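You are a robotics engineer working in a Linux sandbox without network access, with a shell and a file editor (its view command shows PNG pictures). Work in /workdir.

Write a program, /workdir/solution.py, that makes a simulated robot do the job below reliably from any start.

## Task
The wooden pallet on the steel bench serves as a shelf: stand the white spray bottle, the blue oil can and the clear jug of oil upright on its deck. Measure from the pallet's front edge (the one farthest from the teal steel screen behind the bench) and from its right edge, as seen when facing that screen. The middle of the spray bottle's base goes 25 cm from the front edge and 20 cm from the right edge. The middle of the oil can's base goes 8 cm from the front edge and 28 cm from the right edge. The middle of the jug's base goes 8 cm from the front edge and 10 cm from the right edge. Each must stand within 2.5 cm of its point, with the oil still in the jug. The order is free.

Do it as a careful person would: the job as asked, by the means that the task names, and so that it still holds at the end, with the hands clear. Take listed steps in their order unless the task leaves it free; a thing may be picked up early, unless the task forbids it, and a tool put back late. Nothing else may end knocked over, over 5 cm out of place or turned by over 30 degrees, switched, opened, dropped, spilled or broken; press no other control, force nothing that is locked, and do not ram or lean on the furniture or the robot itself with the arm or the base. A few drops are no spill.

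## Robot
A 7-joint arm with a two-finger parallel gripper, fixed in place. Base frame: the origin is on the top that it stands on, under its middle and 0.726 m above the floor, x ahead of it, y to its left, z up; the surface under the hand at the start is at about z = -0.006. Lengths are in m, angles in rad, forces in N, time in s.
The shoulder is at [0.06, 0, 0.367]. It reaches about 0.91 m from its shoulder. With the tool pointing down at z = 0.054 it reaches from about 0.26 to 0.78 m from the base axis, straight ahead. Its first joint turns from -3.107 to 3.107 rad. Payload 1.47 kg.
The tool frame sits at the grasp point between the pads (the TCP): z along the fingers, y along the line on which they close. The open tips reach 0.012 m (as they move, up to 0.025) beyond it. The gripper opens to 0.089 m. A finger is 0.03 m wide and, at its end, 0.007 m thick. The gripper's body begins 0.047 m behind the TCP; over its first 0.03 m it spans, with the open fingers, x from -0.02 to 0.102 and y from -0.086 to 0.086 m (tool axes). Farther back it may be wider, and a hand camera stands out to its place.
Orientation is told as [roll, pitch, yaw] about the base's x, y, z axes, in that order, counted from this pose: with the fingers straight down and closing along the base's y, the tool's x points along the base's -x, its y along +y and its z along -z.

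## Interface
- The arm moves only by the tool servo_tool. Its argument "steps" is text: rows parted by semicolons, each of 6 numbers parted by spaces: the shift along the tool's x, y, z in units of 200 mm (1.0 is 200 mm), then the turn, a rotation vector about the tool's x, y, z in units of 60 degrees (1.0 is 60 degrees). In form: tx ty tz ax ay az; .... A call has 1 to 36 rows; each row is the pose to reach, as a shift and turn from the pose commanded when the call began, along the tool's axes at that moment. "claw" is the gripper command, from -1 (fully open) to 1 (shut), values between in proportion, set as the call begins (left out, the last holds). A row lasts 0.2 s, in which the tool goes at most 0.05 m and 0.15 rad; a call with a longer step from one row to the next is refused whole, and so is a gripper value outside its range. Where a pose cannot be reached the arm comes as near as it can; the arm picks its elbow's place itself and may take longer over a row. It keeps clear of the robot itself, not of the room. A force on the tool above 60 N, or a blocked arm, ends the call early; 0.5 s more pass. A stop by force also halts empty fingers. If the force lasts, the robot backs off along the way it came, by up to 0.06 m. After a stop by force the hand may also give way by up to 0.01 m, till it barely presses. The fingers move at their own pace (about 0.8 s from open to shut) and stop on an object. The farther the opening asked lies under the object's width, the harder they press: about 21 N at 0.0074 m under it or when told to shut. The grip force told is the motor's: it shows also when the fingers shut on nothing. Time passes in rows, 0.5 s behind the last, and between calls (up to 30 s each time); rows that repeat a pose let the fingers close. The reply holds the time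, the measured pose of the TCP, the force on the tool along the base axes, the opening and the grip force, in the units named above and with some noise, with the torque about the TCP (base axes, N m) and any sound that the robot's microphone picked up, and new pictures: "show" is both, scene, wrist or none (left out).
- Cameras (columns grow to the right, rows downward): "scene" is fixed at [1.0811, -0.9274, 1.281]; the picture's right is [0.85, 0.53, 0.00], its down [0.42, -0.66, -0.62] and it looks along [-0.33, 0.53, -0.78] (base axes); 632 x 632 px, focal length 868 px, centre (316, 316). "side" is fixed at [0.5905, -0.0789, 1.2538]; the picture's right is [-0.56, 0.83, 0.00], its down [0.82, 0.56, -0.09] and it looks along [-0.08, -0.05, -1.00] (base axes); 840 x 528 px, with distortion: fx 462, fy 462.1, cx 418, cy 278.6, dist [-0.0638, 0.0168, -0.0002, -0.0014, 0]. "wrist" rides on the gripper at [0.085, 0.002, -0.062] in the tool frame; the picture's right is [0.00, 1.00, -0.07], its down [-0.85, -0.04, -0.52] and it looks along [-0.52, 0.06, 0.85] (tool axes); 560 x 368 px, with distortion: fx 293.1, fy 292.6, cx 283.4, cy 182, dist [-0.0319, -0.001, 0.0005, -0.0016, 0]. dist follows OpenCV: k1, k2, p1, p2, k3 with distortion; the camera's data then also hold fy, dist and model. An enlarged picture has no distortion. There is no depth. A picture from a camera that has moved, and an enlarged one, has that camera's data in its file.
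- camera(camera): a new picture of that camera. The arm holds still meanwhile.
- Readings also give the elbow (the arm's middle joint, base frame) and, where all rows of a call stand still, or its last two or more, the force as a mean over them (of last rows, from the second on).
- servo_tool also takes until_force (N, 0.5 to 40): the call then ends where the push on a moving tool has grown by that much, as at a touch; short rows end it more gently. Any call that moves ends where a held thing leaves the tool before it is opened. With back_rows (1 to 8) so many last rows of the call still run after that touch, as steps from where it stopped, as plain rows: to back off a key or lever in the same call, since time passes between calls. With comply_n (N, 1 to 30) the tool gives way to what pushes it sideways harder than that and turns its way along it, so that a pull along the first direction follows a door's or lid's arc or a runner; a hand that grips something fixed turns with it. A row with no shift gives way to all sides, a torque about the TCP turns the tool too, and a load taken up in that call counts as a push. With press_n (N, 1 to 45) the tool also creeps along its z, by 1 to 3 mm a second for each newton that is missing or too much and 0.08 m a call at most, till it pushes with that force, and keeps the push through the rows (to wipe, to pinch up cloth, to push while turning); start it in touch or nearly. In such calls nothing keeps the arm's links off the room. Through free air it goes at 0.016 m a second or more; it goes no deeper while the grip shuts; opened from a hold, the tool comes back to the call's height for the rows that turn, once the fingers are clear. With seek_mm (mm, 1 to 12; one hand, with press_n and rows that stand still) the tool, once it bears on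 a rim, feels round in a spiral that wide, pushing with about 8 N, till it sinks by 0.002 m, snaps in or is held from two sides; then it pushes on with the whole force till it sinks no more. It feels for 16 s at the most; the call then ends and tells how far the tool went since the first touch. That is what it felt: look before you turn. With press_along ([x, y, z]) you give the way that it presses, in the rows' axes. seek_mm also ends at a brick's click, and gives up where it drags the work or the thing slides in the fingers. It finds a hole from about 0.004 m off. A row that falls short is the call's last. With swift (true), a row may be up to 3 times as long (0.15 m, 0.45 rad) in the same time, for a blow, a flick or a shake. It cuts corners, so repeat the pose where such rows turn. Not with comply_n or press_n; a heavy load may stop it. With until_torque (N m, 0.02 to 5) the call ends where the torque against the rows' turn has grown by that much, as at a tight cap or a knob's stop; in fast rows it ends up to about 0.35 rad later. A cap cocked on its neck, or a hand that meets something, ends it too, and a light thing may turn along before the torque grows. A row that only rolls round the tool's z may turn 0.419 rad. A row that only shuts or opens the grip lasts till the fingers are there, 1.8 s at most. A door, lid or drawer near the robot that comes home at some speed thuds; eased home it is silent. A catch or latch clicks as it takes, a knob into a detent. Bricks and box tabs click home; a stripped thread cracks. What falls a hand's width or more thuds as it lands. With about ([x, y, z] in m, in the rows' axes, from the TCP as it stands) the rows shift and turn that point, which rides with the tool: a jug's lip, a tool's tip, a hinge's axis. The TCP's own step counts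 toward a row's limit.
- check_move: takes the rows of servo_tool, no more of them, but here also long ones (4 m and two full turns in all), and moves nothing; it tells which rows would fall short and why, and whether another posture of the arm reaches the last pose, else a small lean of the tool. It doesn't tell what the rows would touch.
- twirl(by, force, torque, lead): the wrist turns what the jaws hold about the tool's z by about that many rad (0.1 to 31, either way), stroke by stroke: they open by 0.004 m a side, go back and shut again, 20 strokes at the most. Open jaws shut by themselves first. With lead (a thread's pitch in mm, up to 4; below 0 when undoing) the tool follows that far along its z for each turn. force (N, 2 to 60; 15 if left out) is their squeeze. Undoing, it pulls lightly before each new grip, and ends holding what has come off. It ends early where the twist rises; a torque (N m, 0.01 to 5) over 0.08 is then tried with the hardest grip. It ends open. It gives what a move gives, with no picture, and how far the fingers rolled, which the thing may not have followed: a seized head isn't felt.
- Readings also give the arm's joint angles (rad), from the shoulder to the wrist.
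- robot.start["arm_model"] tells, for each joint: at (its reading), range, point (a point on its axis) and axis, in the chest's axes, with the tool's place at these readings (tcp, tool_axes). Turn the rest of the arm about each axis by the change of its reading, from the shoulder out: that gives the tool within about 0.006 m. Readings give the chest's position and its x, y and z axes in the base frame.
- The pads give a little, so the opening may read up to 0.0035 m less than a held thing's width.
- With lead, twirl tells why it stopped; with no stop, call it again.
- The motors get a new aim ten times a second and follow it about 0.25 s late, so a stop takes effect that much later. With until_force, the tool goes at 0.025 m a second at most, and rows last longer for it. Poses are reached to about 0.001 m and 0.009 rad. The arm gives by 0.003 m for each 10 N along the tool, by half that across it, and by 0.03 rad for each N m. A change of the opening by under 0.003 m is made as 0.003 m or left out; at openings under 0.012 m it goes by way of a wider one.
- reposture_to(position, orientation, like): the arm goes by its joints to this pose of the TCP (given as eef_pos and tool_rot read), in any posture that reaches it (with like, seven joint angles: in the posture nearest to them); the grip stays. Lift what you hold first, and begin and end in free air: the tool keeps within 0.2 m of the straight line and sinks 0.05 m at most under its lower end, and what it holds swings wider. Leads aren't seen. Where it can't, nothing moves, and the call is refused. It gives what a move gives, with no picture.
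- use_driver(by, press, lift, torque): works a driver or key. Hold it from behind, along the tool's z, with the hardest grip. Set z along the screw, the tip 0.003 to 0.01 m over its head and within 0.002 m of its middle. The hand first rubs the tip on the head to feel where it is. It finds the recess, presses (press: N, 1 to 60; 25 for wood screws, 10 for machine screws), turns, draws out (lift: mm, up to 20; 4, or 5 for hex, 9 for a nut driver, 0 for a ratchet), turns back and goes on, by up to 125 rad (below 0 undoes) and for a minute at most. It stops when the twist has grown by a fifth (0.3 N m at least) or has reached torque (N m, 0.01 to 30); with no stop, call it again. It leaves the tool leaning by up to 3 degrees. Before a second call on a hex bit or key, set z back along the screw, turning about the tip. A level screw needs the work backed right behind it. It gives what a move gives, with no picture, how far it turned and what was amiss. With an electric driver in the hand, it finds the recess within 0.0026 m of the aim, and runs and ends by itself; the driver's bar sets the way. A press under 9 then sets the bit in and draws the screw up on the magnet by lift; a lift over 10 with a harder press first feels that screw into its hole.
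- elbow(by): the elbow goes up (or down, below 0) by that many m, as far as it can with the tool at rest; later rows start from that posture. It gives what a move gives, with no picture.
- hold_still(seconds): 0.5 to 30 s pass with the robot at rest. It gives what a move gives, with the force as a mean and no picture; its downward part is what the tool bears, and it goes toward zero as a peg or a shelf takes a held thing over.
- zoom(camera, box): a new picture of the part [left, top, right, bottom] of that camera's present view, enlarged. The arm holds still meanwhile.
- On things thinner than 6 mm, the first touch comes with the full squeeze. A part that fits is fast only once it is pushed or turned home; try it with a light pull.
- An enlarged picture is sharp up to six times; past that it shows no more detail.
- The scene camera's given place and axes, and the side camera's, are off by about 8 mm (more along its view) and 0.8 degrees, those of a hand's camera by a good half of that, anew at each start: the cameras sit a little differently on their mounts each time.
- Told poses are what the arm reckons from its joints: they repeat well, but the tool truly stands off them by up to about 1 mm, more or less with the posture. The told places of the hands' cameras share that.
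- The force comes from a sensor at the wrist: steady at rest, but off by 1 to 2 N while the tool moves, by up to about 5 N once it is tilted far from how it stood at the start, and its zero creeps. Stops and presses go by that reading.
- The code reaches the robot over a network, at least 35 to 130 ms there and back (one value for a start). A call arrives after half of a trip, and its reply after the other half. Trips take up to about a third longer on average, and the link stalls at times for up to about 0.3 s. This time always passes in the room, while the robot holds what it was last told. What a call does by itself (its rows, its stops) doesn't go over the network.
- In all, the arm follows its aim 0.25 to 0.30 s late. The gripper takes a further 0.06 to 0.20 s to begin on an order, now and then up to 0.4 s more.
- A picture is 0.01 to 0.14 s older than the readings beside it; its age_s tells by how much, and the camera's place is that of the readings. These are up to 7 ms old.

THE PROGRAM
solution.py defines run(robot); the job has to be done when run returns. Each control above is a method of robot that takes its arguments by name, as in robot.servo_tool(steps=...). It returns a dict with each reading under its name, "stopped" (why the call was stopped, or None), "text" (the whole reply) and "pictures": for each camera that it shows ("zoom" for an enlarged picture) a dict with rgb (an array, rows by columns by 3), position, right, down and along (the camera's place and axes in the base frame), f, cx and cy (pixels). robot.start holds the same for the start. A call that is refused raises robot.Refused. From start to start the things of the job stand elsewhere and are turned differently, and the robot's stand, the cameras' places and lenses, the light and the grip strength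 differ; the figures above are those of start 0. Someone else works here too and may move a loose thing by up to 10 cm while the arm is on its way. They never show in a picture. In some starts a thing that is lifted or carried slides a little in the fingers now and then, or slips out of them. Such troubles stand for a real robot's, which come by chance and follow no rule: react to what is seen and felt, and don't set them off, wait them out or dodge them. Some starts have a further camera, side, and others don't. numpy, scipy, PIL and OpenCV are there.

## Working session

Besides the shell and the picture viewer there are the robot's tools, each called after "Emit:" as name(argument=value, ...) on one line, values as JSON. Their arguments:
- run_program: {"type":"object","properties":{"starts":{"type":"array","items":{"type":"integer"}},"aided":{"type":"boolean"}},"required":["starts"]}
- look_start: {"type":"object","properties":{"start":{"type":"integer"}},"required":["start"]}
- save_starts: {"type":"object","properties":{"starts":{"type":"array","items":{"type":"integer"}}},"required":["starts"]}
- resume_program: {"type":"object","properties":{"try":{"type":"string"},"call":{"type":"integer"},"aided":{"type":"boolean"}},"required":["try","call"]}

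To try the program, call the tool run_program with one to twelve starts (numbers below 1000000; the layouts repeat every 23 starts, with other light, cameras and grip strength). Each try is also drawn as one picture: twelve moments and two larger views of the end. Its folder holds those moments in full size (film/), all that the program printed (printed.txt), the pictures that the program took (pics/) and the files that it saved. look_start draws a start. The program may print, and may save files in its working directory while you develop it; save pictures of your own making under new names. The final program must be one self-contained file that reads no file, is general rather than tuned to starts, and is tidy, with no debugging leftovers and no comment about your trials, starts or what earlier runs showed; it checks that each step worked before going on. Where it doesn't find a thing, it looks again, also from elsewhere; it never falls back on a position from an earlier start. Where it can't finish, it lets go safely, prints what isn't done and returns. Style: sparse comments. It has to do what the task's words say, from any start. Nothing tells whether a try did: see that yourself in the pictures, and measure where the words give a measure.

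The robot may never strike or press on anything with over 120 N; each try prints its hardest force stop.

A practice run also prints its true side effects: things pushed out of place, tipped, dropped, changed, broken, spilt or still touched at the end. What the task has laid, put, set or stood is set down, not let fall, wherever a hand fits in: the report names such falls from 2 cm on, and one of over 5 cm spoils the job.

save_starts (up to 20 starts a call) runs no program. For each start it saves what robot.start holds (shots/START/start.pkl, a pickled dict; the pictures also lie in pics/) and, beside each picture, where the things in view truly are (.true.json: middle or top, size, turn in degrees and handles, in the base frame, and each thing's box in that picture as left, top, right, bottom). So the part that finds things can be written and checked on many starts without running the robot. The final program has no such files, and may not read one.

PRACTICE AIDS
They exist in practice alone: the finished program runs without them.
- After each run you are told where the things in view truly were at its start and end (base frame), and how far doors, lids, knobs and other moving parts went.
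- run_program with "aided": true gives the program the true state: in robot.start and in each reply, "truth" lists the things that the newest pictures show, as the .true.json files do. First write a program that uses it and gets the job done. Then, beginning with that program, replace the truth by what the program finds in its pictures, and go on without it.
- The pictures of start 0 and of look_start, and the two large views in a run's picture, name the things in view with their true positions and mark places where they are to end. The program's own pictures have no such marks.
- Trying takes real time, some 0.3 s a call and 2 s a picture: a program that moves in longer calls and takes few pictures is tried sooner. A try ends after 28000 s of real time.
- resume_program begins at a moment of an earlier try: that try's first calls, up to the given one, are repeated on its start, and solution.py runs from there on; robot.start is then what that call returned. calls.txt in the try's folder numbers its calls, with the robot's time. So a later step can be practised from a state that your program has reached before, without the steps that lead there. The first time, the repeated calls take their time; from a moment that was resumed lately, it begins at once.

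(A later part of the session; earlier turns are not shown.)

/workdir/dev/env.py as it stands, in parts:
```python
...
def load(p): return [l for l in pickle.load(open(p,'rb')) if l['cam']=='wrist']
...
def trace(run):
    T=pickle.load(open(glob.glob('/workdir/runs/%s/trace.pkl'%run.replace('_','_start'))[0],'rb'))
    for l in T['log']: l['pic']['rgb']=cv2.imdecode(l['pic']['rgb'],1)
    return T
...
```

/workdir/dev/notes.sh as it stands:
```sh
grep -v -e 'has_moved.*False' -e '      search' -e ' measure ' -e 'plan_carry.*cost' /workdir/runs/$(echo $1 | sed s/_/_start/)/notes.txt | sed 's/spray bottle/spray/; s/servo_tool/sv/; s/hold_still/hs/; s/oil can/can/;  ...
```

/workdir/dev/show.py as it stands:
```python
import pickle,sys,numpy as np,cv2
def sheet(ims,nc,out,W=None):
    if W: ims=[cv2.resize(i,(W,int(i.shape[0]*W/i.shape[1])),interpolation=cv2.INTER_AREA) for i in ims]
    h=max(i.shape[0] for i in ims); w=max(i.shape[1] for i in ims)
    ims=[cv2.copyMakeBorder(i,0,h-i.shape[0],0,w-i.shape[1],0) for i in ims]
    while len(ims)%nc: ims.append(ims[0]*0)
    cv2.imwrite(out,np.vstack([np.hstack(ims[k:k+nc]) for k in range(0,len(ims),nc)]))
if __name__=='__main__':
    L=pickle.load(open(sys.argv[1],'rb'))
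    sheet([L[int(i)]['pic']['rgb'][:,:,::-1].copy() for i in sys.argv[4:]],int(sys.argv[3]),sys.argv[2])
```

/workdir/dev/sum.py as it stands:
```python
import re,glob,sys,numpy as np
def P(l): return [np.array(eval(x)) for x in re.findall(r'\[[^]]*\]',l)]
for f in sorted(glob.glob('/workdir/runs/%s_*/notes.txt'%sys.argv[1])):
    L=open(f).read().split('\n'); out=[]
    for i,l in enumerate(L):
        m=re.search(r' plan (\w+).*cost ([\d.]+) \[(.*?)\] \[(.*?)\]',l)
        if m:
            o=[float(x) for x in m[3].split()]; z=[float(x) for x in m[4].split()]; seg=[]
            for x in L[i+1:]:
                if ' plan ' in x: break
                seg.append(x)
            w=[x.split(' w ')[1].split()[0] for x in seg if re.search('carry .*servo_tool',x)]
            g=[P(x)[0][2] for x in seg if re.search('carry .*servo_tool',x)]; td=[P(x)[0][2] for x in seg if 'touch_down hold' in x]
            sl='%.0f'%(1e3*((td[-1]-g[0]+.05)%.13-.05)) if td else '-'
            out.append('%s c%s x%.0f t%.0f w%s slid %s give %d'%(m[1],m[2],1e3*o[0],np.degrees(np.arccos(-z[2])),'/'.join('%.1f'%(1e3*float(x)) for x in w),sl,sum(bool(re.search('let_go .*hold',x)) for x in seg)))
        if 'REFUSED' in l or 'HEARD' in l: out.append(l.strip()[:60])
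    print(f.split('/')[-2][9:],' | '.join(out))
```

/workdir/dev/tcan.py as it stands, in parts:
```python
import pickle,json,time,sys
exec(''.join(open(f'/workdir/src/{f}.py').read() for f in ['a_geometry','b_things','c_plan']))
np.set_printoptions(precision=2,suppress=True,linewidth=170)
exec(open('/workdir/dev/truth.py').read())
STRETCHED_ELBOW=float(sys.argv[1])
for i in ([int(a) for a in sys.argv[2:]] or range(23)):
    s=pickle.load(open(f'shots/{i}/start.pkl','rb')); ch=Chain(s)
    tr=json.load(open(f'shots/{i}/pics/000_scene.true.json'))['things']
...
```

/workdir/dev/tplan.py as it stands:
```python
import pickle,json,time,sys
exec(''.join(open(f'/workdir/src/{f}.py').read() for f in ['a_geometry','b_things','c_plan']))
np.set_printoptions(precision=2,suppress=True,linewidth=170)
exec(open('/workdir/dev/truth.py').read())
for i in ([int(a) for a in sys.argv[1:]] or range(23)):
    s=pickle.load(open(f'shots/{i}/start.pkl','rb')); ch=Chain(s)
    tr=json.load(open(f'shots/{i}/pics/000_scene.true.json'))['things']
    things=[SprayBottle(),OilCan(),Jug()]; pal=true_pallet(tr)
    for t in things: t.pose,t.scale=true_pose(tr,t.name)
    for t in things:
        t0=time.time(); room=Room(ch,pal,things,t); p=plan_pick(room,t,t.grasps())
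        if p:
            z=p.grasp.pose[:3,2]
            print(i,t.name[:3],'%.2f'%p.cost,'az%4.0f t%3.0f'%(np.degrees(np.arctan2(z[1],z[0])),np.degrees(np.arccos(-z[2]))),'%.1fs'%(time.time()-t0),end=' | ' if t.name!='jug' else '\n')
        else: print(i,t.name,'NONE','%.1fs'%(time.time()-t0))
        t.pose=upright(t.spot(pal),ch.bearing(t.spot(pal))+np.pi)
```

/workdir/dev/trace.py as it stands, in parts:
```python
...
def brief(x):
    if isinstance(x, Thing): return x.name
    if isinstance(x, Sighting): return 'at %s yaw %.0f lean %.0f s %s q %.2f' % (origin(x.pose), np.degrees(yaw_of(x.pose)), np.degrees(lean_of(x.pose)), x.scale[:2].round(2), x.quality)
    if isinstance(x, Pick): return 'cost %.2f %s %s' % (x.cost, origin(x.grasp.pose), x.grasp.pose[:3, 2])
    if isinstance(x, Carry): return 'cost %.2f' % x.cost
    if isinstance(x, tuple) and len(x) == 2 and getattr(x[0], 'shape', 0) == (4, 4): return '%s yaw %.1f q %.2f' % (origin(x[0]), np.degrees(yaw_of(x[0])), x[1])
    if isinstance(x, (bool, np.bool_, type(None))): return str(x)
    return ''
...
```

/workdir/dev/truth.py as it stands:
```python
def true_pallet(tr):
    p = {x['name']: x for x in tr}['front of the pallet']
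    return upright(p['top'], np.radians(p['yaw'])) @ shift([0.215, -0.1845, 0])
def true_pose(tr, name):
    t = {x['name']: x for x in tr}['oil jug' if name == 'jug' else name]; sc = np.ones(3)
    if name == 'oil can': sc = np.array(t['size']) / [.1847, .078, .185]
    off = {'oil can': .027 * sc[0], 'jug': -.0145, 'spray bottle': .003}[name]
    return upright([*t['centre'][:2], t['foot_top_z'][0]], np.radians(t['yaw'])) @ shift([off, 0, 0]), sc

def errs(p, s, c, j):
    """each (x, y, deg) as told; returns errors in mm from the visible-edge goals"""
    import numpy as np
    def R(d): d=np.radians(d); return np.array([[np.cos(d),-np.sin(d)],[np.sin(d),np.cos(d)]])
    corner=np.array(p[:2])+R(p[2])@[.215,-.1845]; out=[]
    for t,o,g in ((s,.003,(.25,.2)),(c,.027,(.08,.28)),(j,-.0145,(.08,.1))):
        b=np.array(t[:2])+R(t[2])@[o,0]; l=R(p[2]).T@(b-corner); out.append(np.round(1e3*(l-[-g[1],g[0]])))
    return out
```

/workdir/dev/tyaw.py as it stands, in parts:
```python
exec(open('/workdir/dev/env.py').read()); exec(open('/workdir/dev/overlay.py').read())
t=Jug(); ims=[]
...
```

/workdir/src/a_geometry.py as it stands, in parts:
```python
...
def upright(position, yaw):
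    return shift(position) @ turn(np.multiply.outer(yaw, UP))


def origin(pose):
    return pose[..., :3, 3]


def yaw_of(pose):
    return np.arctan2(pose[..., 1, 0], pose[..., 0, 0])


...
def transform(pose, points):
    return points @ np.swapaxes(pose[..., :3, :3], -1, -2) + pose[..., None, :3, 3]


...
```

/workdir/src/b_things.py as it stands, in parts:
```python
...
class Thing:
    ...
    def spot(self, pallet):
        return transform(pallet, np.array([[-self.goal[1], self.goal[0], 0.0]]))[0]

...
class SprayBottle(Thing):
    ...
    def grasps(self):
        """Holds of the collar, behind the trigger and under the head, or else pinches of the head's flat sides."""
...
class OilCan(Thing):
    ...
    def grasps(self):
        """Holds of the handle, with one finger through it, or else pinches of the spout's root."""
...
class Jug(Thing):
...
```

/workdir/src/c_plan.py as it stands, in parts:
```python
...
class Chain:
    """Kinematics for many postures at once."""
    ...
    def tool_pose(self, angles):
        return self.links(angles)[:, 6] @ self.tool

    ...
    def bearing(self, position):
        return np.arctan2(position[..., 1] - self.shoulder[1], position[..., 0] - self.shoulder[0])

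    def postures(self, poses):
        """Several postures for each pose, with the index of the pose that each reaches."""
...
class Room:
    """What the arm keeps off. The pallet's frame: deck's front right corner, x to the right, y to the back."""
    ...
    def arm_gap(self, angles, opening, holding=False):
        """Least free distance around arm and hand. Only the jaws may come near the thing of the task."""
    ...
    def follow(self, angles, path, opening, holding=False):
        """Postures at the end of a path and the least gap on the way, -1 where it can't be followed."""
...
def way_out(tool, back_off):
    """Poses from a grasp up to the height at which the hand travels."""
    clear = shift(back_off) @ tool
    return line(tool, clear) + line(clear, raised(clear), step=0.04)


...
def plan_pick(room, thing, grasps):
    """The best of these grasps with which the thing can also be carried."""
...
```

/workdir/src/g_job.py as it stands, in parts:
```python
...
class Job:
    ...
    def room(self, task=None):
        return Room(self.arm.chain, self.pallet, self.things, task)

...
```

```bash
cd /workdir && python dev/sum.py 021; sh dev/notes.sh 021_1020 | grep -n -A40 'plan can' | head -70; grep -c . runs/021_start1020/notes.txt; grep 'plan ' runs/021_start1020/notes.txt
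```

```text
1013 spray c1.57 x1 t88 w32.4/32.0 slid 1 give 6 | jug c0.96 x5 t13 w6.0/6.0 slid 3 give 0
1016 spray c1.76 x3 t88 w32.4/32.4 slid 1 give 5 | oil c3.84 x66 t50 w4.0/3.6 slid 10 give 1 | jug c1.70 x-15 t25 w slid - give 0 | jug c1.84 x-29 t25 w7.2/7.2 slid 6 give 0
1017 spray c1.79 x3 t88 w32.4/32.4 slid -0 give 5 | oil c2.67 x64 t50 w3.5/3.5 slid 1 give 1 | jug c1.52 x5 t25 w7.3/7.3 slid -0 give 0
1018 spray c2.01 x2 t88 w31.9/31.9 slid -0 give 5 | oil c9.15 x-13 t75 w10.8/10.8 slid -0 give 0 | jug c1.01 x5 t13 w6.0/6.0 slid 0 give 0
1019 spray c2.30 x2 t78 w32.0/32.0 slid -0 give 5 | oil c3.84 x58 t50 w3.2/3.6 slid 0 give 1 | jug c1.92 x5 t13 w6.4/6.0 slid -0 give 0
1020 spray c1.95 x2 t78 w31.9/31.9 slid -0 give 5 | oil c4.71 x-13 t10 w9.3/0.0 slid - give 0 | jug c0.29 x5 t4 w5.6/5.6 slid 0 give 0
1021 spray c1.36 x2 t88 w31.9/31.9 slid -0 give 5 | oil c3.29 x58 t50 w3.6/3.6 slid 0 give 1 | jug c1.03 x-15 t4 w5.6/5.6 slid 1 give 0
1022 spray c1.49 x2 t88 w32.1/32.1 slid -0 give 5 | oil c8.88 x-14 t67 w12.0/12.0 slid 0 give 0 | jug c0.45 x5 t4 w5.7/5.7 slid -0 give 0
42: 143.6 plan can #19 -> cost 4.71 [-0.013 0. 0.167] [ 0.174 -0. -0.985]
43- 154.9 approach can sv [0.5316, 0.3272, 0.231] w 0.0887 g 0.1 F [0.8, -0.5, 0.1] M [0.08, 0.11, -0.01]
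44- 157.6 approach can sv [0.5313, 0.3273, 0.2309] w 0.0701 g 0.1 F [0.7, -0.5, -0.4] M [0.07, 0.09, -0.01]
45- 161.2 approach can sv [0.5311, 0.3281, 0.1602] w 0.0701 g 0.1 F [0.7, -0.4, -0.5] M [0.06, 0.08, -0.01]
46- 163.6 carry can hs [0.5312, 0.3281, 0.1605] w 0.0701 g 0.1 F [0.5, -0.5, -0.3] M [0.06, 0.06, -0.01]
47- 165.6 carry can sv [0.5311, 0.3281, 0.1604] w 0.0093 g 27.5 F [0.4, -0.4, -0.4] M [0.05, 0.04, -0.01]
48- 167.6 STOPPED stopped in row 6: the held thing left the tool; the commanded pose is now the measured one
49- 167.6 carry can sv [0.5502, 0.3233, 0.3103] w 0.0 g 22.6 F [0.6, -0.4, -0.5] M [0.05, 0.07, -0.01]
50- 168.7 carry can hs [0.5502, 0.3233, 0.3102] w 0.0 g 22.6 F [1.0, -0.5, -0.5] M [0.07, 0.13, -0.01]
51- 168.7 carry can RAISED Setback('it left the hand')
52- 170.6 let_go can sv [0.5502, 0.3233, 0.3102] w 0.0698 g 0.0 F [0.8, -0.6, -0.5] M [0.08, 0.1, -0.01]
53- 172.6 let_go can sv [0.5502, 0.3232, 0.38] w 0.0698 g 0.1 F [0.7, -0.2, -0.7] M [0.03, 0.08, -0.01]
54- 184.8 search can #24 -> at [ 0.587 0.42 -0.006] yaw -98 lean 0 s [1. 1.] q 0.24
55- 184.8 search can #24 -> at [0.582 0.368 0.039] yaw -7 lean 92 s [1.06 1.05] q 0.80
56- 192.9 search can #26 -> at [ 0.584 0.405 -0.006] yaw 65 lean 0 s [0.99 0.96] q 0.19
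57- 192.9 search can #26 -> at [0.583 0.369 0.04 ] yaw -8 lean 95 s [1.06 1.05] q 0.69
58- 205.4 search spray #28 -> at [0.802 0.113 0.124] yaw 168 lean 0 s [1.01 0.98] q 0.96
59- 205.4 search spray #28 -> at [0.802 0.113 0.124] yaw 168 lean 0 s [1.01 0.98] q 0.95
60- 216.4 search jug #30 -> at [ 0.308 0.311 -0.006] yaw -135 lean 0 s [1. 1.01] q 0.54
61: 216.4 plan can #30 -> None
62- 216.4 plan jug #30 -> cost 0.29 [ 0.005 -0.057 0.113] [-0.007 0.078 -0.997]
63- 229.4 approach jug sv [0.2645, 0.3473, 0.1786] w 0.0887 g 0.0 F [0.9, -0.9, -0.1] M [0.13, 0.13, 0.0]
64- 233.2 approach jug sv [0.2649, 0.347, 0.1787] w 0.044 g 0.1 F [0.4, -0.4, -0.5] M [0.06, 0.05, 0.0]
65- 236.7 approach jug sv [0.2649, 0.3467, 0.1068] w 0.044 g 0.0 F [0.3, -0.4, -0.4] M [0.06, 0.04, 0.0]
66- 239.3 carry jug hs [0.2649, 0.3467, 0.1071] w 0.044 g 0.0 F [0.6, -0.3, -0.3] M [0.05, 0.07, -0.01]
67- 241.1 carry jug sv [0.265, 0.3465, 0.107] w 0.0056 g 27.5 F [1.5, -1.9, 0.0] M [0.13, 0.12, -0.02]
68- 245.1 carry jug sv [0.5956, 0.2147, 0.2671] w 0.0056 g 27.1 F [0.7, -0.8, -4.7] M [0.36, 0.14, -0.01]
69- 246.2 carry jug hs [0.5954, 0.2148, 0.2671] w 0.0056 g 26.8 F [0.7, -0.4, -4.9] M [0.3, 0.15, -0.02]
70- 247.3 touch_down hs [0.5954, 0.2148, 0.2671] w 0.0056 g 27.2 F [0.6, -0.4, -5.3] M [0.31, 0.14, -0.02]
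71- 249.6 STOPPED stopped in row 8: the force on the tool changed by as much as was asked; the commanded pos
72- 249.6 touch_down sv [0.5961, 0.2153, 0.2371] w 0.0056 g 27.3 F [1.2, -0.3, -3.4] M [0.25, 0.1, -0.02]
73- 250.8 touch_down hs [0.596, 0.2153, 0.2371] w 0.0056 g 26.8 F [1.0, -0.4, -3.5] M [0.31, 0.06, -0.01]
74- 252.4 let_go jug sv [0.596, 0.2152, 0.237] w 0.044 g 0.0 F [0.7, -0.3, -0.1] M [0.04, 0.09, -0.02]
75- 254.7 let_go jug sv [0.5952, 0.215, 0.3096] w 0.044 g 0.1 F [0.6, -0.5, -0.4] M [0.07, 0.08, -0.02]
76- 267.8 search jug #35 -> at [0.612 0.163 0.124] yaw -169 lean 0 s [1. 1.] q 0.53
77: 267.8 plan can #35 -> None
78- 276.5 search spray #37 -> at [0.802 0.113 0.124] yaw 168 lean 0 s [1.01 0.98] q 0.96
79- 276.5 search spray #37 -> at [0.802 0.113 0.124] yaw 168 lean 0 s [1.01 0.98] q 0.97
80- 286.4 search can #39 -> at [ 0.589 0.425 -0.006] yaw -100 lean 0 s [0.99 0.98] q 0.23
81- 286.4 search can #39 -> at [0.582 0.369 0.039] yaw -7 lean 93 s [1.06 1.05] q 0.74
82: 286.4 plan can #39 -> None
122
  73.9  plan spray bottle #14 -> cost 1.95 [0.002 0.003 0.205] [-0.17  -0.963 -0.208]
 143.6  plan oil can #19 -> cost 4.71 [-0.013  0.     0.167] [ 0.174 -0.    -0.985]
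 216.4  plan oil can #30 -> None
 216.4  plan jug #30 -> cost 0.29 [ 0.005 -0.057  0.113] [-0.007  0.078 -0.997]
 267.8  plan oil can #35 -> None
 286.4  plan oil can #39 -> None
```

View /workdir/runs/021_start1020/film.png

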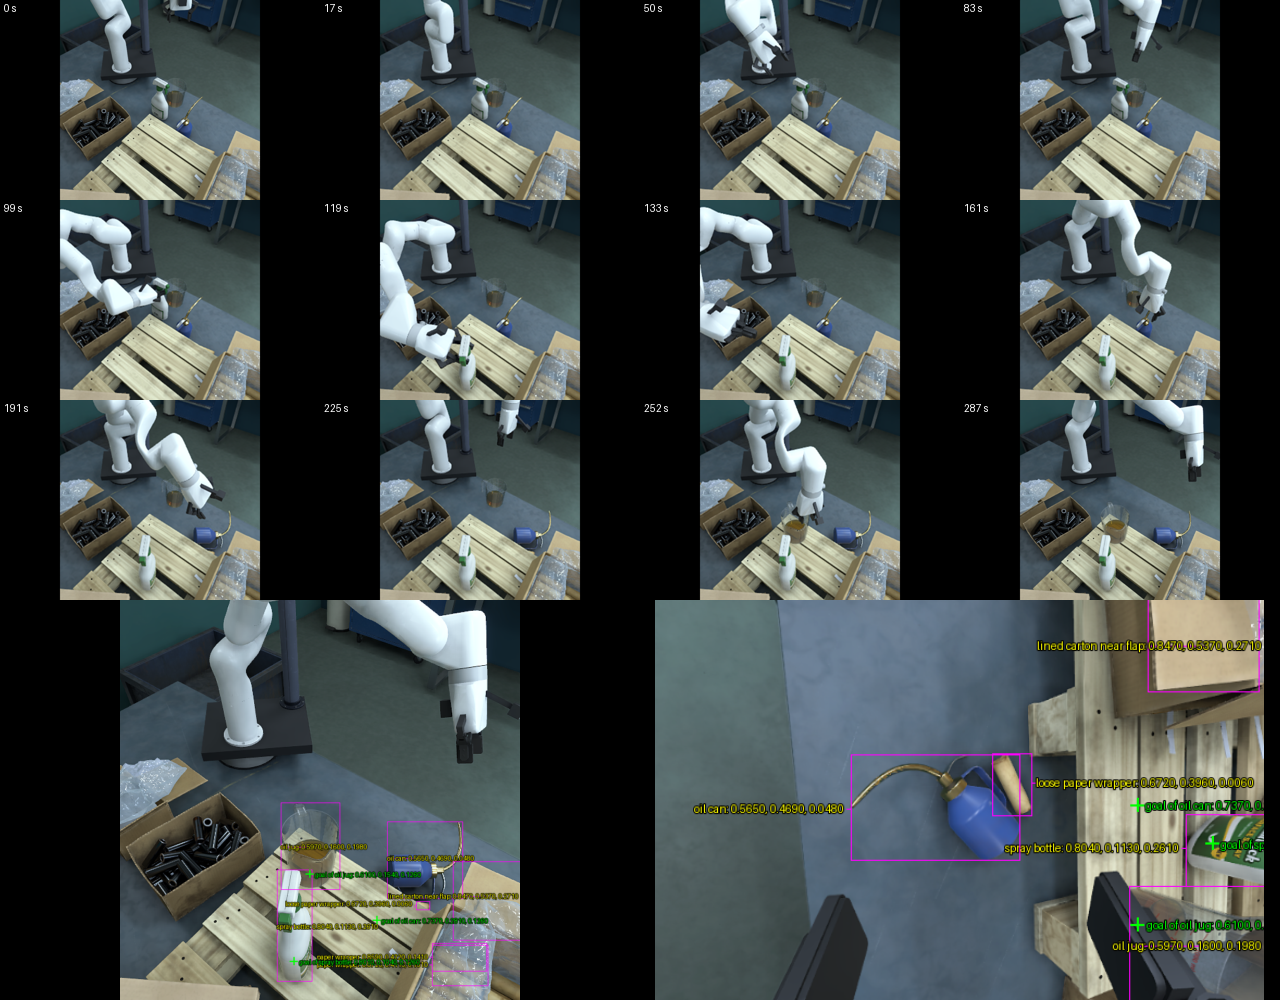

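View /workdir/runs/021_start1013/film.png

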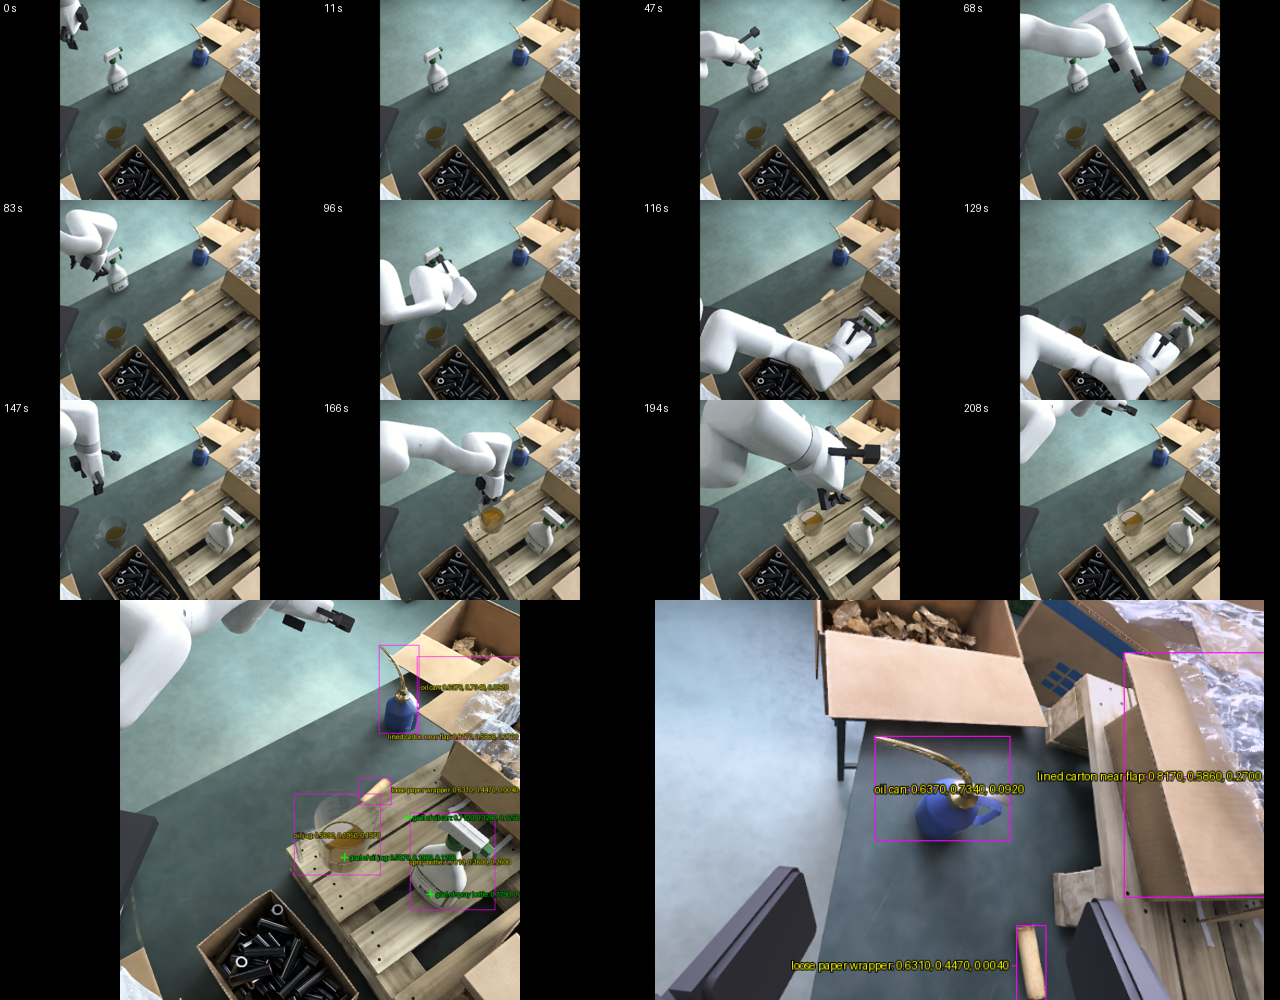

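```bash
cd /workdir && export OMP_NUM_THREADS=1 && cat > dev/dbg1.py <<'E'
exec(open('/workdir/dev/env.py').read())
T=trace(sys.argv[1]); n=int(sys.argv[2]); k=int(sys.argv[3])
ch=Chain(T['start']); pal=T['cal'][2]
things=[SprayBottle(),OilCan(),Jug()]
for t,(p,s) in zip(things,T['log'][n]['things'] if n>=0 else T['things']): t.pose,t.scale=p,s
t=things[k]; room=Room(ch,pal,things,t)
print(np.linalg.inv(pal)@t.pose)
gs=t.grasps()
tools=t.pose@np.array([g.pose for g in gs]); idx,ang=ch.postures(tools)
for i,g in enumerate(gs):
    a=ang[idx==i]
    if len(a):
        tool=np.repeat(tools[i][None],len(a),0)
        g0=room.arm_gap(a,g.opening).max()
        gp=room.follow(a,[tool]+way_out(tool,np.repeat((t.pose[:3,:3]@g.back_off)[None],len(a),0)),g.opening)[1].max()
        if g0>-0.005: print(i,origin(g.pose),'z',tools[i][:3,2],'cost %.1f'%g.cost,'gap %.3f %.3f'%(g0,gp))
print(plan_pick(room,t,gs))
E
python dev/dbg1.py 021_1020 -1 1; python - <<'E'
import json
for i in (1,24):
    print([ (x['name'],x['centre'],x['yaw'],x['size']) for x in json.load(open(f'/workdir/shots/{i}/pics/000_scene.true.json'))['things'] if x['name'] in('oil can','front of the pallet','spray bottle')])
E
python dev/tplan.py
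```

```text
[[-0.55  0.32 -0.77 -0.23]
 [ 0.71 -0.3  -0.63 -0.09]
 [-0.44 -0.9  -0.06 -0.09]
 [ 0.    0.    0.    1.  ]]
None
0 spr 1.31 az 100 t 88 2.8s | 0 oil 3.04 az  90 t 70 0.9s | 0 jug 1.00 az  25 t 13 2.4s
1 spr 1.59 az -85 t 88 3.1s | 1 oil can NONE 0.1s
1 jug 1.04 az  25 t 13 2.6s
2 spr 2.74 az -85 t 78 3.2s | 2 oil 8.21 az  77 t 75 1.1s | 2 jug 0.39 az -95 t  5 3.2s
3 spr 1.65 az-115 t 78 3.7s | 3 oil 3.23 az  90 t 50 1.2s | 3 jug 1.38 az  95 t  5 4.1s
4 spr 1.75 az 115 t 88 3.8s | 4 oil 3.55 az  90 t 50 2.7s | 4 jug 1.69 az  -5 t 25 3.3s
5 spr 1.85 az 115 t 88 3.9s | 5 oil 2.62 az  90 t 50 1.8s | 5 jug 1.55 az  15 t 25 2.9s
6 spr 2.01 az 100 t 88 4.2s | 6 oil 9.16 az  77 t 75 3.0s | 6 jug 1.01 az  25 t 13 3.9s
7 spr 2.35 az-100 t 78 4.3s | 7 oil 4.28 az  90 t 50 2.9s | 7 jug 0.84 az -95 t  5 3.8s
8 spr 2.02 az-100 t 78 3.9s | 8 oil 4.83 az 180 t 20 2.2s | 8 jug 0.31 az -95 t  5 3.0s
9 spr 1.36 az-100 t 88 3.9s | 9 oil 2.53 az  90 t 50 1.1s | 9 jug 1.02 az  75 t  5 3.4s
10 spr 1.50 az-100 t 88 4.0s | 10 oil 8.88 az  70 t 67 0.6s | 10 jug 0.49 az  95 t  5 3.5s
11 spr 2.84 az-115 t 78 4.7s | 11 oil 3.27 az  90 t 50 2.5s | 11 jug 1.20 az  25 t 13 3.1s
12 spr 1.12 az 115 t 88 3.4s | 12 oil 3.45 az  90 t 50 1.0s | 12 jug 0.37 az  95 t  5 2.7s
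13 spr 1.76 az 100 t 88 3.1s | 13 oil 9.64 az  70 t 67 0.7s | 13 jug 0.25 az  95 t  5 2.6s
14 spr 1.90 az-115 t 78 3.6s | 14 oil 2.57 az  90 t 50 0.9s | 14 jug 0.29 az -95 t  5 3.0s
15 spr 1.45 az 100 t 88 4.0s | 15 oil 2.68 az  90 t 60 1.1s | 15 jug 1.21 az   5 t 13 3.5s
16 spr 2.05 az-115 t 78 3.8s | 16 oil 2.35 az  90 t 60 1.4s | 16 jug 0.57 az  95 t  5 3.1s
17 spr 2.17 az 130 t 88 2.6s | 17 oil 8.34 az  90 t  0 3.0s | 17 jug 0.72 az  95 t  5 3.1s
18 spr 1.93 az 115 t 88 3.7s | 18 oil 5.38 az  90 t 60 2.6s | 18 jug 0.92 az  25 t 13 3.1s
19 spr 1.08 az 115 t 88 4.1s | 19 oil 8.40 az  77 t 75 0.7s | 19 jug 0.26 az  95 t  5 2.9s
20 spr 1.22 az 100 t 88 4.0s | 20 oil 2.05 az  90 t 70 1.2s | 20 jug 0.96 az  25 t 13 3.4s
21 spr 1.14 az 115 t 88 3.9s | 21 oil 2.31 az  90 t 60 1.4s | 21 jug 1.55 az  15 t 25 3.3s
22 spr 2.67 az-100 t 68 3.5s | 22 oil 3.20 az  90 t 50 0.8s | 22 jug 0.50 az  95 t  5 2.8sTraceback (most recent call last):
  File "<stdin>", line 3, in <module>
KeyError: 'centre'
```

```bash
cd /workdir && export OMP_NUM_THREADS=1 && cat > dev/dbg2.py <<'E'
import pickle,json,time,sys
exec(''.join(open(f'/workdir/src/{f}.py').read() for f in ['a_geometry','b_things','c_plan']))
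np.set_printoptions(precision=3,suppress=True,linewidth=170)
exec(open('/workdir/dev/truth.py').read())
for i in ([int(a) for a in sys.argv[1:]] or range(23)):
    s=pickle.load(open(f'shots/{i}/start.pkl','rb')); ch=Chain(s)
    tr=json.load(open(f'shots/{i}/pics/000_scene.true.json'))['things']
    things=[SprayBottle(),OilCan(),Jug()]; pal=true_pallet(tr); ip=np.linalg.inv(pal)
    for t in things: t.pose,t.scale=true_pose(tr,t.name)
    t=things[0]; t.pose=upright(t.spot(pal),ch.bearing(t.spot(pal))+np.pi)
    t=things[1]; room=Room(ch,pal,things,t); gs=[g for g in t.grasps() if g.cost<3]
    print(i,'can',origin(ip@t.pose)[:2],'yaw %.0f'%np.degrees(yaw_of(ip@t.pose)),'jug',origin(ip@things[2].pose)[:2],'sh',transform(ip,ch.shoulder[None])[0],'d %.3f goal %.3f'%(np.linalg.norm((origin(t.pose)-ch.shoulder)[:2]),np.linalg.norm((t.spot(pal)-ch.shoulder)[:2])),t.scale)
    tools=t.pose@np.array([g.pose for g in gs]); idx,ang=ch.postures(tools); o=[]
    for k,g in enumerate(gs):
        a=ang[idx==k]; gp=-1
        if len(a):
            tool=np.repeat(tools[k][None],len(a),0)
            gp=room.follow(a,[tool]+way_out(tool,np.repeat((t.pose[:3,:3]@g.back_off)[None],len(a),0)),g.opening)[1].max()
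        ends=upright(t.spot(pal),np.radians(np.arange(-180,180,15)))
        j,f=ch.postures(ends@g.pose); ge=room.arm_gap(f,g.opening,True).max() if len(j) else -1
        if g.pose[2,2]<-.1: o.append('%s%d:%s/%s'%('+-'[int(g.pose[1,2]<0)],round(np.degrees(np.arccos(-g.pose[2,2]))),*['x' if v==-1 else '%.0f'%(1e3*v) for v in (gp,ge)]))
    print('     ',' '.join(o))
E
python dev/dbg2.py 1 24 2 25 6 29 8 31 10 13 17 18 19 7 4
```

```text
1 can [-0.513 -0.224] yaw 87 jug [ 0.118 -0.052] sh [ 0.414 -0.157  0.242] d 0.930 goal 0.734 [1.05  1.038 1.049]
      +50:x/45 +60:x/47 +70:x/50 +80:x/36 -50:x/45 -60:x/47 -70:x/47 -80:x/33
24 can [-0.513 -0.224] yaw 87 jug [ 0.118 -0.052] sh [ 0.414 -0.157  0.242] d 0.930 goal 0.734 [1.05  1.038 1.049]
      +50:x/45 +60:x/47 +70:x/50 +80:x/36 -50:x/45 -60:x/47 -70:x/47 -80:x/33
2 can [-0.164 -0.098] yaw 93 jug [ 0.073 -0.278] sh [ 0.497 -0.187  0.246] d 0.667 goal 0.822 [1.002 0.923 1.005]
      +50:-25/42 +60:-27/44 +70:-30/40 +80:-30/24 -50:x/42 -60:x/44 -70:x/41 -80:x/32
25 can [-0.164 -0.098] yaw 93 jug [ 0.073 -0.278] sh [ 0.497 -0.187  0.246] d 0.667 goal 0.822 [1.002 0.923 1.005]
      +50:-25/42 +60:-27/44 +70:-30/40 +80:-30/24 -50:x/42 -60:x/44 -70:x/41 -80:x/32
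6 can [-0.04  -0.208] yaw 86 jug [ 0.277 -0.095] sh [ 0.573 -0.172  0.242] d 0.614 goal 0.889 [0.969 0.936 0.973]
      +50:x/40 +60:-38/42 +70:-35/35 +80:-41/19 -50:x/40 -60:x/42 -70:x/35 -80:x/19
29 can [-0.04  -0.208] yaw 86 jug [ 0.277 -0.095] sh [ 0.573 -0.172  0.242] d 0.614 goal 0.889 [0.969 0.936 0.973]
      +50:x/40 +60:-38/42 +70:-35/35 +80:-41/19 -50:x/40 -60:x/42 -70:x/35 -80:x/19
8 can [-0.161 -0.083] yaw 85 jug [ 0.009 -0.24 ] sh [ 0.403 -0.196  0.241] d 0.575 goal 0.736 [1.061 1.038 1.059]
      +50:-30/46 +60:-32/48 +70:-31/50 +80:-30/37 -50:x/46 -60:x/48 -70:x/47 -80:x/33
31 can [-0.161 -0.083] yaw 85 jug [ 0.009 -0.24 ] sh [ 0.403 -0.196  0.241] d 0.575 goal 0.736 [1.061 1.038 1.059]
      +50:-30/46 +60:-32/48 +70:-31/50 +80:-30/37 -50:x/46 -60:x/48 -70:x/47 -80:x/33
10 can [-0.194 -0.085] yaw 87 jug [ 0.177 -0.145] sh [ 0.514 -0.163  0.244] d 0.712 goal 0.830 [1.056 1.051 1.054]
      +50:-30/45 +60:-33/48 +70:-33/41 +80:-32/25 -50:x/45 -60:x/48 -70:x/47 -80:x/33
13 can [-0.516 -0.201] yaw 84 jug [-0.143 -0.179] sh [ 0.255 -0.26   0.247] d 0.772 goal 0.634 [0.98  1.051 0.978]
      +50:-2/41 +60:-1/43 +70:-41/45 +80:-42/31 -50:x/41 -60:x/43 -70:x/40 -80:x/32
17 can [-0.592 -0.172] yaw 95 jug [ 0.155 -0.139] sh [-0.235 -0.169  0.241] d 0.357 goal 0.253 [0.937 1.051 0.935]
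      +50:x/38 +60:x/40 +70:x/33 +80:x/17 -50:-42/38 -60:-35/40 -70:-23/35 -80:x/19
18 can [-0.152 -0.218] yaw 89 jug [ 0.181 -0.065] sh [ 0.465 -0.204  0.241] d 0.617 goal 0.797 [1.012 0.923 1.016]
      +50:41/43 +60:26/45 +70:-36/41 +80:-36/25 -50:x/43 -60:x/45 -70:x/41 -80:x/33
19 can [-0.48  -0.184] yaw 87 jug [-0.066 -0.089] sh [ 0.333 -0.263  0.245] d 0.817 goal 0.702 [0.958 0.987 0.957]
      +50:-20/39 +60:-11/41 +70:-3/44 +80:2/30 -50:x/39 -60:x/41 -70:x/39 -80:x/30
7 can [-0.092 -0.285] yaw 87 jug [ 0.257 -0.229] sh [ 0.549 -0.183  0.239] d 0.649 goal 0.870 [0.931 0.987 0.93 ]
      +50:37/38 +60:26/40 +70:-41/33 +80:-39/17 -50:x/37 -60:x/40 -70:x/37 -80:x/22
4 can [-0.094 -0.166] yaw 92 jug [ 0.328 -0.124] sh [ 0.516 -0.194  0.245] d 0.611 goal 0.842 [1.056 1.038 1.054]
      +50:36/45 +60:35/47 +70:35/43 +80:-5/27 -50:x/45 -60:x/47 -70:x/45 -80:x/36
```

```bash
cd /workdir && export OMP_NUM_THREADS=1 && cat > dev/dbg3.py <<'E'
import pickle,json,time,sys
exec(''.join(open(f'/workdir/src/{f}.py').read() for f in ['a_geometry','b_things','c_plan']))
np.set_printoptions(precision=3,suppress=True,linewidth=170)
exec(open('/workdir/dev/truth.py').read())
from scipy.optimize import minimize
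s=pickle.load(open(f'shots/1/start.pkl','rb')); ch=Chain(s)
print(ch.points,ch.axes,ch.tool,ch.low,ch.high,sep='\n')
for p in ([0,0,0],[0,0,.025],[.015,0,.025],[-.015,0,.025]):
    r=minimize(lambda q:-np.linalg.norm(transform(ch.tool_pose(q[None])[0],np.array([p]))[0]-ch.shoulder),np.array([0,1,0,.6,0.1,.2,0.1]),bounds=list(zip(ch.low-.06,ch.high+.06))); print(p,-r.fun,r.x)
tr=json.load(open(f'shots/1/pics/000_scene.true.json'))['things']
t=OilCan(); t.pose,t.scale=true_pose(tr,t.name)
for c,pts in t.parts:
    d=np.linalg.norm(transform(t.pose,pts*t.scale)-ch.shoulder,axis=1); print(c,'%.3f'%d.min(),pts[d.argmin()])
print([x for x in tr if x['name']=='oil can'])
E
python dev/dbg3.py
```

```text
[[ 0.06  -0.     0.367]
 [ 0.06  -0.     0.367]
 [ 0.06  -0.     0.66 ]
 [ 0.112 -0.     0.66 ]
 [ 0.035 -0.     1.003]
 [ 0.035 -0.     1.003]
 [-0.041 -0.     1.1  ]]
[[ 0.  0.  1.]
 [ 0.  1.  0.]
 [-0. -0.  1.]
 [ 0.  1.  0.]
 [-0. -0.  1.]
 [ 0.  1.  0.]
 [-0. -0.  1.]]
[[-1.    -0.    -0.    -0.041]
 [ 0.    -1.    -0.    -0.   ]
 [-0.    -0.     1.     1.249]
 [ 0.     0.     0.     1.   ]]
[-2.994 -1.965 -2.994  0.008 -2.994 -1.598 -2.994]
[2.994 1.999 2.994 3.099 2.994 3.047 2.994]
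[0, 0, 0] 0.9071273862239363 [ 0.     1.    -0.002  0.4    0.     0.076  0.097]
[0, 0, 0.025] 0.9311138644681256 [-0.     1.    -0.001  0.4    0.     0.05   0.098]
[0.015, 0, 0.025] 0.9355228041567264 [ 0.     1.    -0.004  0.4    0.001  0.101 -0.003]
[-0.015, 0, 0.025] 0.935481891146081 [-0.     1.    -0.029  0.4    0.022  0.1    3.054]
blue 0.939 [ 0.008 -0.038  0.066]
brass 0.946 [ 0.004 -0.019  0.108]
brass 0.951 [-0.    -0.008  0.131]
brass 0.952 [-0.007 -0.005  0.142]
brass 0.951 [-0.017 -0.004  0.156]
brass 0.951 [-0.017 -0.004  0.156]
brass 0.951 [-0.036 -0.004  0.17 ]
brass 0.954 [-0.06  -0.004  0.18 ]
brass 0.960 [-0.09  -0.003  0.182]
steel 0.950 [ 0.03  -0.006  0.131]
steel 0.950 [ 0.03  -0.006  0.131]
blue 0.955 [ 0.02  -0.008  0.106]
blue 0.956 [ 0.057 -0.007  0.098]
blue 0.959 [ 0.063 -0.007  0.085]
blue 0.978 [ 0.061 -0.007  0.029]
[{'name': 'oil can', 'centre': [0.637, 0.734, 0.092], 'size': [0.194, 0.081, 0.194], 'yaw': -47.0, 'tilt': 0, 'foot_top_z': [-0.005, 0.189], 'handles': [[0.701, 0.663, 0.057]], 'box': [415, 121, 468, 245]}]
```

View /workdir/runs/021_start1013/film/00_0s.png

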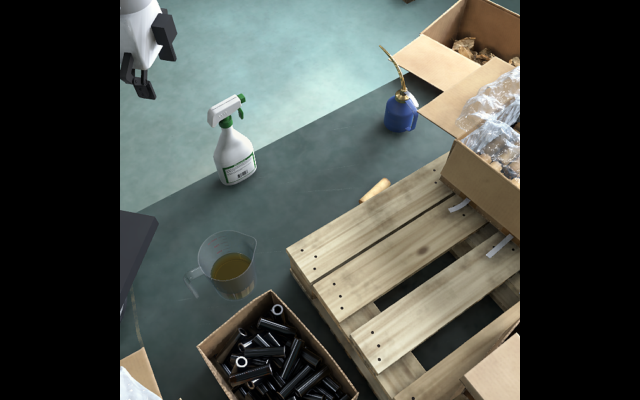

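```bash
cd /workdir && for r in 015 016 017 018; do echo == $r; python dev/sum.py $r; done; sh dev/notes.sh 021_1016 | grep -A16 'plan can' | head -24
```

```text
== 015
1000 spray c2.52 x1 t78 w32.0/32.0 slid -0 give 0 | oil c1.10 x-13 t20 w9.6/9.6 slid 0 give 0 | jug c1.96 x5 t25 w7.3/7.3 slid -0 give 0
1001 spray c1.06 x1 t88 w32.4/32.0 slid 6 give 0 | oil c2.51 x-15 t61 w slid - give 0 | oil c2.58 x-15 t69 w12.0/11.5 slid 0 give 0 | jug c0.37 x5 t4 w5.5/5.5 slid 2 give 0
1002 spray c1.55 x1 t88 w32.0/32.0 slid 0 give 0 | oil c2.88 x-15 t61 w10.8/10.8 slid 0 give 0 | oil c0.62 x-9 t20 w9.6/9.6 slid 0 give 0 | jug c0.26 x5 t4 w5.6/5.6 slid 0 give 0
1003 spray c1.56 x1 t78 w31.8/33.9 slid 14 give 0 | oil c2.54 x-16 t61 w12.9/11.9 slid 1 give 0 | jug c0.28 x5 t4 w5.6/5.6 slid 0 give 0
1004 spray c1.30 x1 t88 w32.0/32.0 slid 9 give 0 | oil c2.47 x-15 t61 w12.1/12.1 slid 0 give 0 | jug c1.18 x-15 t13 w5.6/5.6 slid -0 give 0
1005 spray c1.66 x1 t78 w32.0/32.0 slid -0 give 0 | oil c2.50 x-15 t61 w11.6/11.6 slid -0 give 0 | jug c0.57 x5 t4 w5.6/5.6 slid -0 give 0
1006 spray c2.10 x1 t78 w32.0/32.0 slid 0 give 0 | oil c4.83 x-10 t0 w9.4/9.4 slid -0 give 0 | jug c0.72 x5 t4 w slid - give 0 | jug c0.80 x24 t4 w5.9/5.9 slid 3 give 0
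1007 spray c1.76 x1 t88 w32.4/32.4 slid -0 give 0 | oil c1.53 x-7 t50 w8.0/8.0 slid -1 give 0 | jug c0.97 x5 t13 w6.4/6.0 slid -0 give 0
== 016
1003 spray c1.55 x1 t78 w31.8/32.5 slid 12 give 1 | spray c0.64 x2 t88 w32.5/34.3 slid 16 give 1 | spray c8.25 x2 t88 w32.5/32.5 slid 35 give 1 | spray c0.24 x1 t88 w slid - give 0 | spray c0.50 x1 t88 w31.8/31.8 slid 5 give 1 | oil c2.53 x-16 t61 w12.9/0.0 slid - give 0 | 367.2    HEARD thud | oil c6.84 x-14 t79 w11.5/0.0 slid - give 0 | jug c0.29 x5 t4 w5.6/5.6 slid -0 give 0
== 017
1003 spray c1.80 x3 t78 w slid - give 0 | spray c1.93 x2 t78 w31.8/31.8 slid -0 give 1 | oil c3.24 x65 t50 w3.8/3.5 slid 6 give 1 | jug c0.29 x5 t4 w5.6/5.6 slid 0 give 0
== 018
1008 spray c1.07 x3 t88 w32.6/31.8 slid 3 give 1 | oil c8.44 x-13 t75 w10.7/0.0 slid - give 0 | oil c2.92 x61 t60 w3.3/3.3 slid 0 give 1 | jug c0.27 x5 t4 w5.6/4.8 slid 11 give 0
1009 spray c1.22 x3 t88 w32.3/31.9 slid 3 give 1 | oil c1.82 x60 t70 w3.0/3.0 slid 3 give 1 | jug c0.97 x-15 t4 w5.3/4.9 slid 4 give 0
1010 spray c1.13 x3 t88 w32.5/32.5 slid -0 give 1 | oil c2.34 x63 t60 w3.5/3.5 slid -0 give 1 | jug c1.57 x5 t25 w7.2/6.7 slid 0 give 0
1011 spray c2.70 x2 t68 w32.1/32.1 slid 1 give 1 | oil c3.68 x62 t50 w3.5/3.5 slid -0 give 1 | jug c0.51 x5 t4 w5.7/5.7 slid 0 give 0
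1012 spray c1.29 x2 t88 w32.0/32.0 slid 0 give 1 | oil c3.26 x59 t70 w3.3/3.3 slid 0 give 2 | jug c1.00 x5 t13 w5.9/5.3 slid 9 give 0 | jug c0.30 x5 t4 w5.6/5.6 slid 2 give 0
1014 spray c2.74 x1 t78 w slid - give 0 | spray c2.83 x2 t78 w32.0/34.8 slid 16 give 3 | 194.7  HEARD thud
1015 spray c1.64 x2 t88 w31.9/31.9 slid -0 give 1 | oil c3.24 x60 t50 w3.6/3.6 slid 1 give 1 | jug c1.23 x5 t4 w5.5/5.5 slid -0 give 0
 139.2 plan can #19 -> cost 3.84 [ 0.066 -0.005 0.07 ] [ 0. 0.766 -0.643]
 155.8 approach can sv [0.566, 0.2815, 0.0906] w 0.0883 g 0.0 F [0.2, -0.3, 0.1] M [0.01, 0.03, 0.06]
 158.6 approach can sv [0.5656, 0.2819, 0.0899] w 0.0161 g 0.0 F [0.5, 0.0, -0.1] M [0.0, 0.05, 0.03]
 161.2 approach can sv [0.5945, 0.3067, 0.0577] w 0.0161 g 0.1 F [-0.1, -0.4, -0.2] M [0.06, -0.02, 0.05]
 163.1 carry can hs [0.5942, 0.3068, 0.0579] w 0.0161 g 0.0 F [-0.1, -0.2, -0.2] M [0.04, -0.02, 0.02]
 164.7 carry can sv [0.5943, 0.3068, 0.0579] w 0.004 g 24.0 F [-0.6, -0.2, 0.0] M [0.05, -0.05, 0.04]
 168.3 carry can sv [0.8574, 0.2202, 0.218] w 0.0036 g 24.2 F [0.0, 0.1, -3.8] M [-0.25, -0.04, -0.01]
 169.3 carry can hs [0.8573, 0.2196, 0.2175] w 0.0036 g 24.5 F [0.0, 0.0, -3.9] M [-0.27, -0.03, 0.0]
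 170.4 touch_down hs [0.8573, 0.2195, 0.2176] w 0.0036 g 24.2 F [-0.1, -0.3, -3.8] M [-0.25, -0.03, 0.03]
 172.5 STOPPED stopped in row 8: the force on the tool changed by as much as was asked; the commanded pos
 172.5 touch_down sv [0.8583, 0.2186, 0.1969] w 0.0036 g 23.5 F [0.1, -0.2, -2.1] M [-0.08, -0.13, -0.02]
 173.6 touch_down hs [0.8575, 0.2196, 0.1975] w 0.0036 g 23.7 F [-1.0, -0.2, -1.0] M [0.05, -0.01, 0.09]
 174.9 let_go can sv [0.8577, 0.2195, 0.1967] w 0.0161 g 0.1 F [0.1, -0.2, 0.2] M [0.01, 0.05, 0.03]
 176.1 let_go can sv [0.8574, 0.2195, 0.1851] w 0.0161 g 0.0 F [-0.2, 0.4, 0.0] M [-0.03, -0.02, -0.05]
 177.2 let_go can hs [0.8573, 0.2197, 0.1853] w 0.0161 g 0.1 F [-0.2, 0.1, 0.2] M [-0.01, 0.01, -0.02]
 178.8 let_go can sv [0.8191, 0.2141, 0.2172] w 0.0161 g 0.1 F [-0.1, -0.1, -0.5] M [0.03, -0.07, 0.0]
 192.0 search can #24 -> at [0.847 0.284 0.118] yaw -79 lean 0 s [1.09 1.03] q 0.67
```

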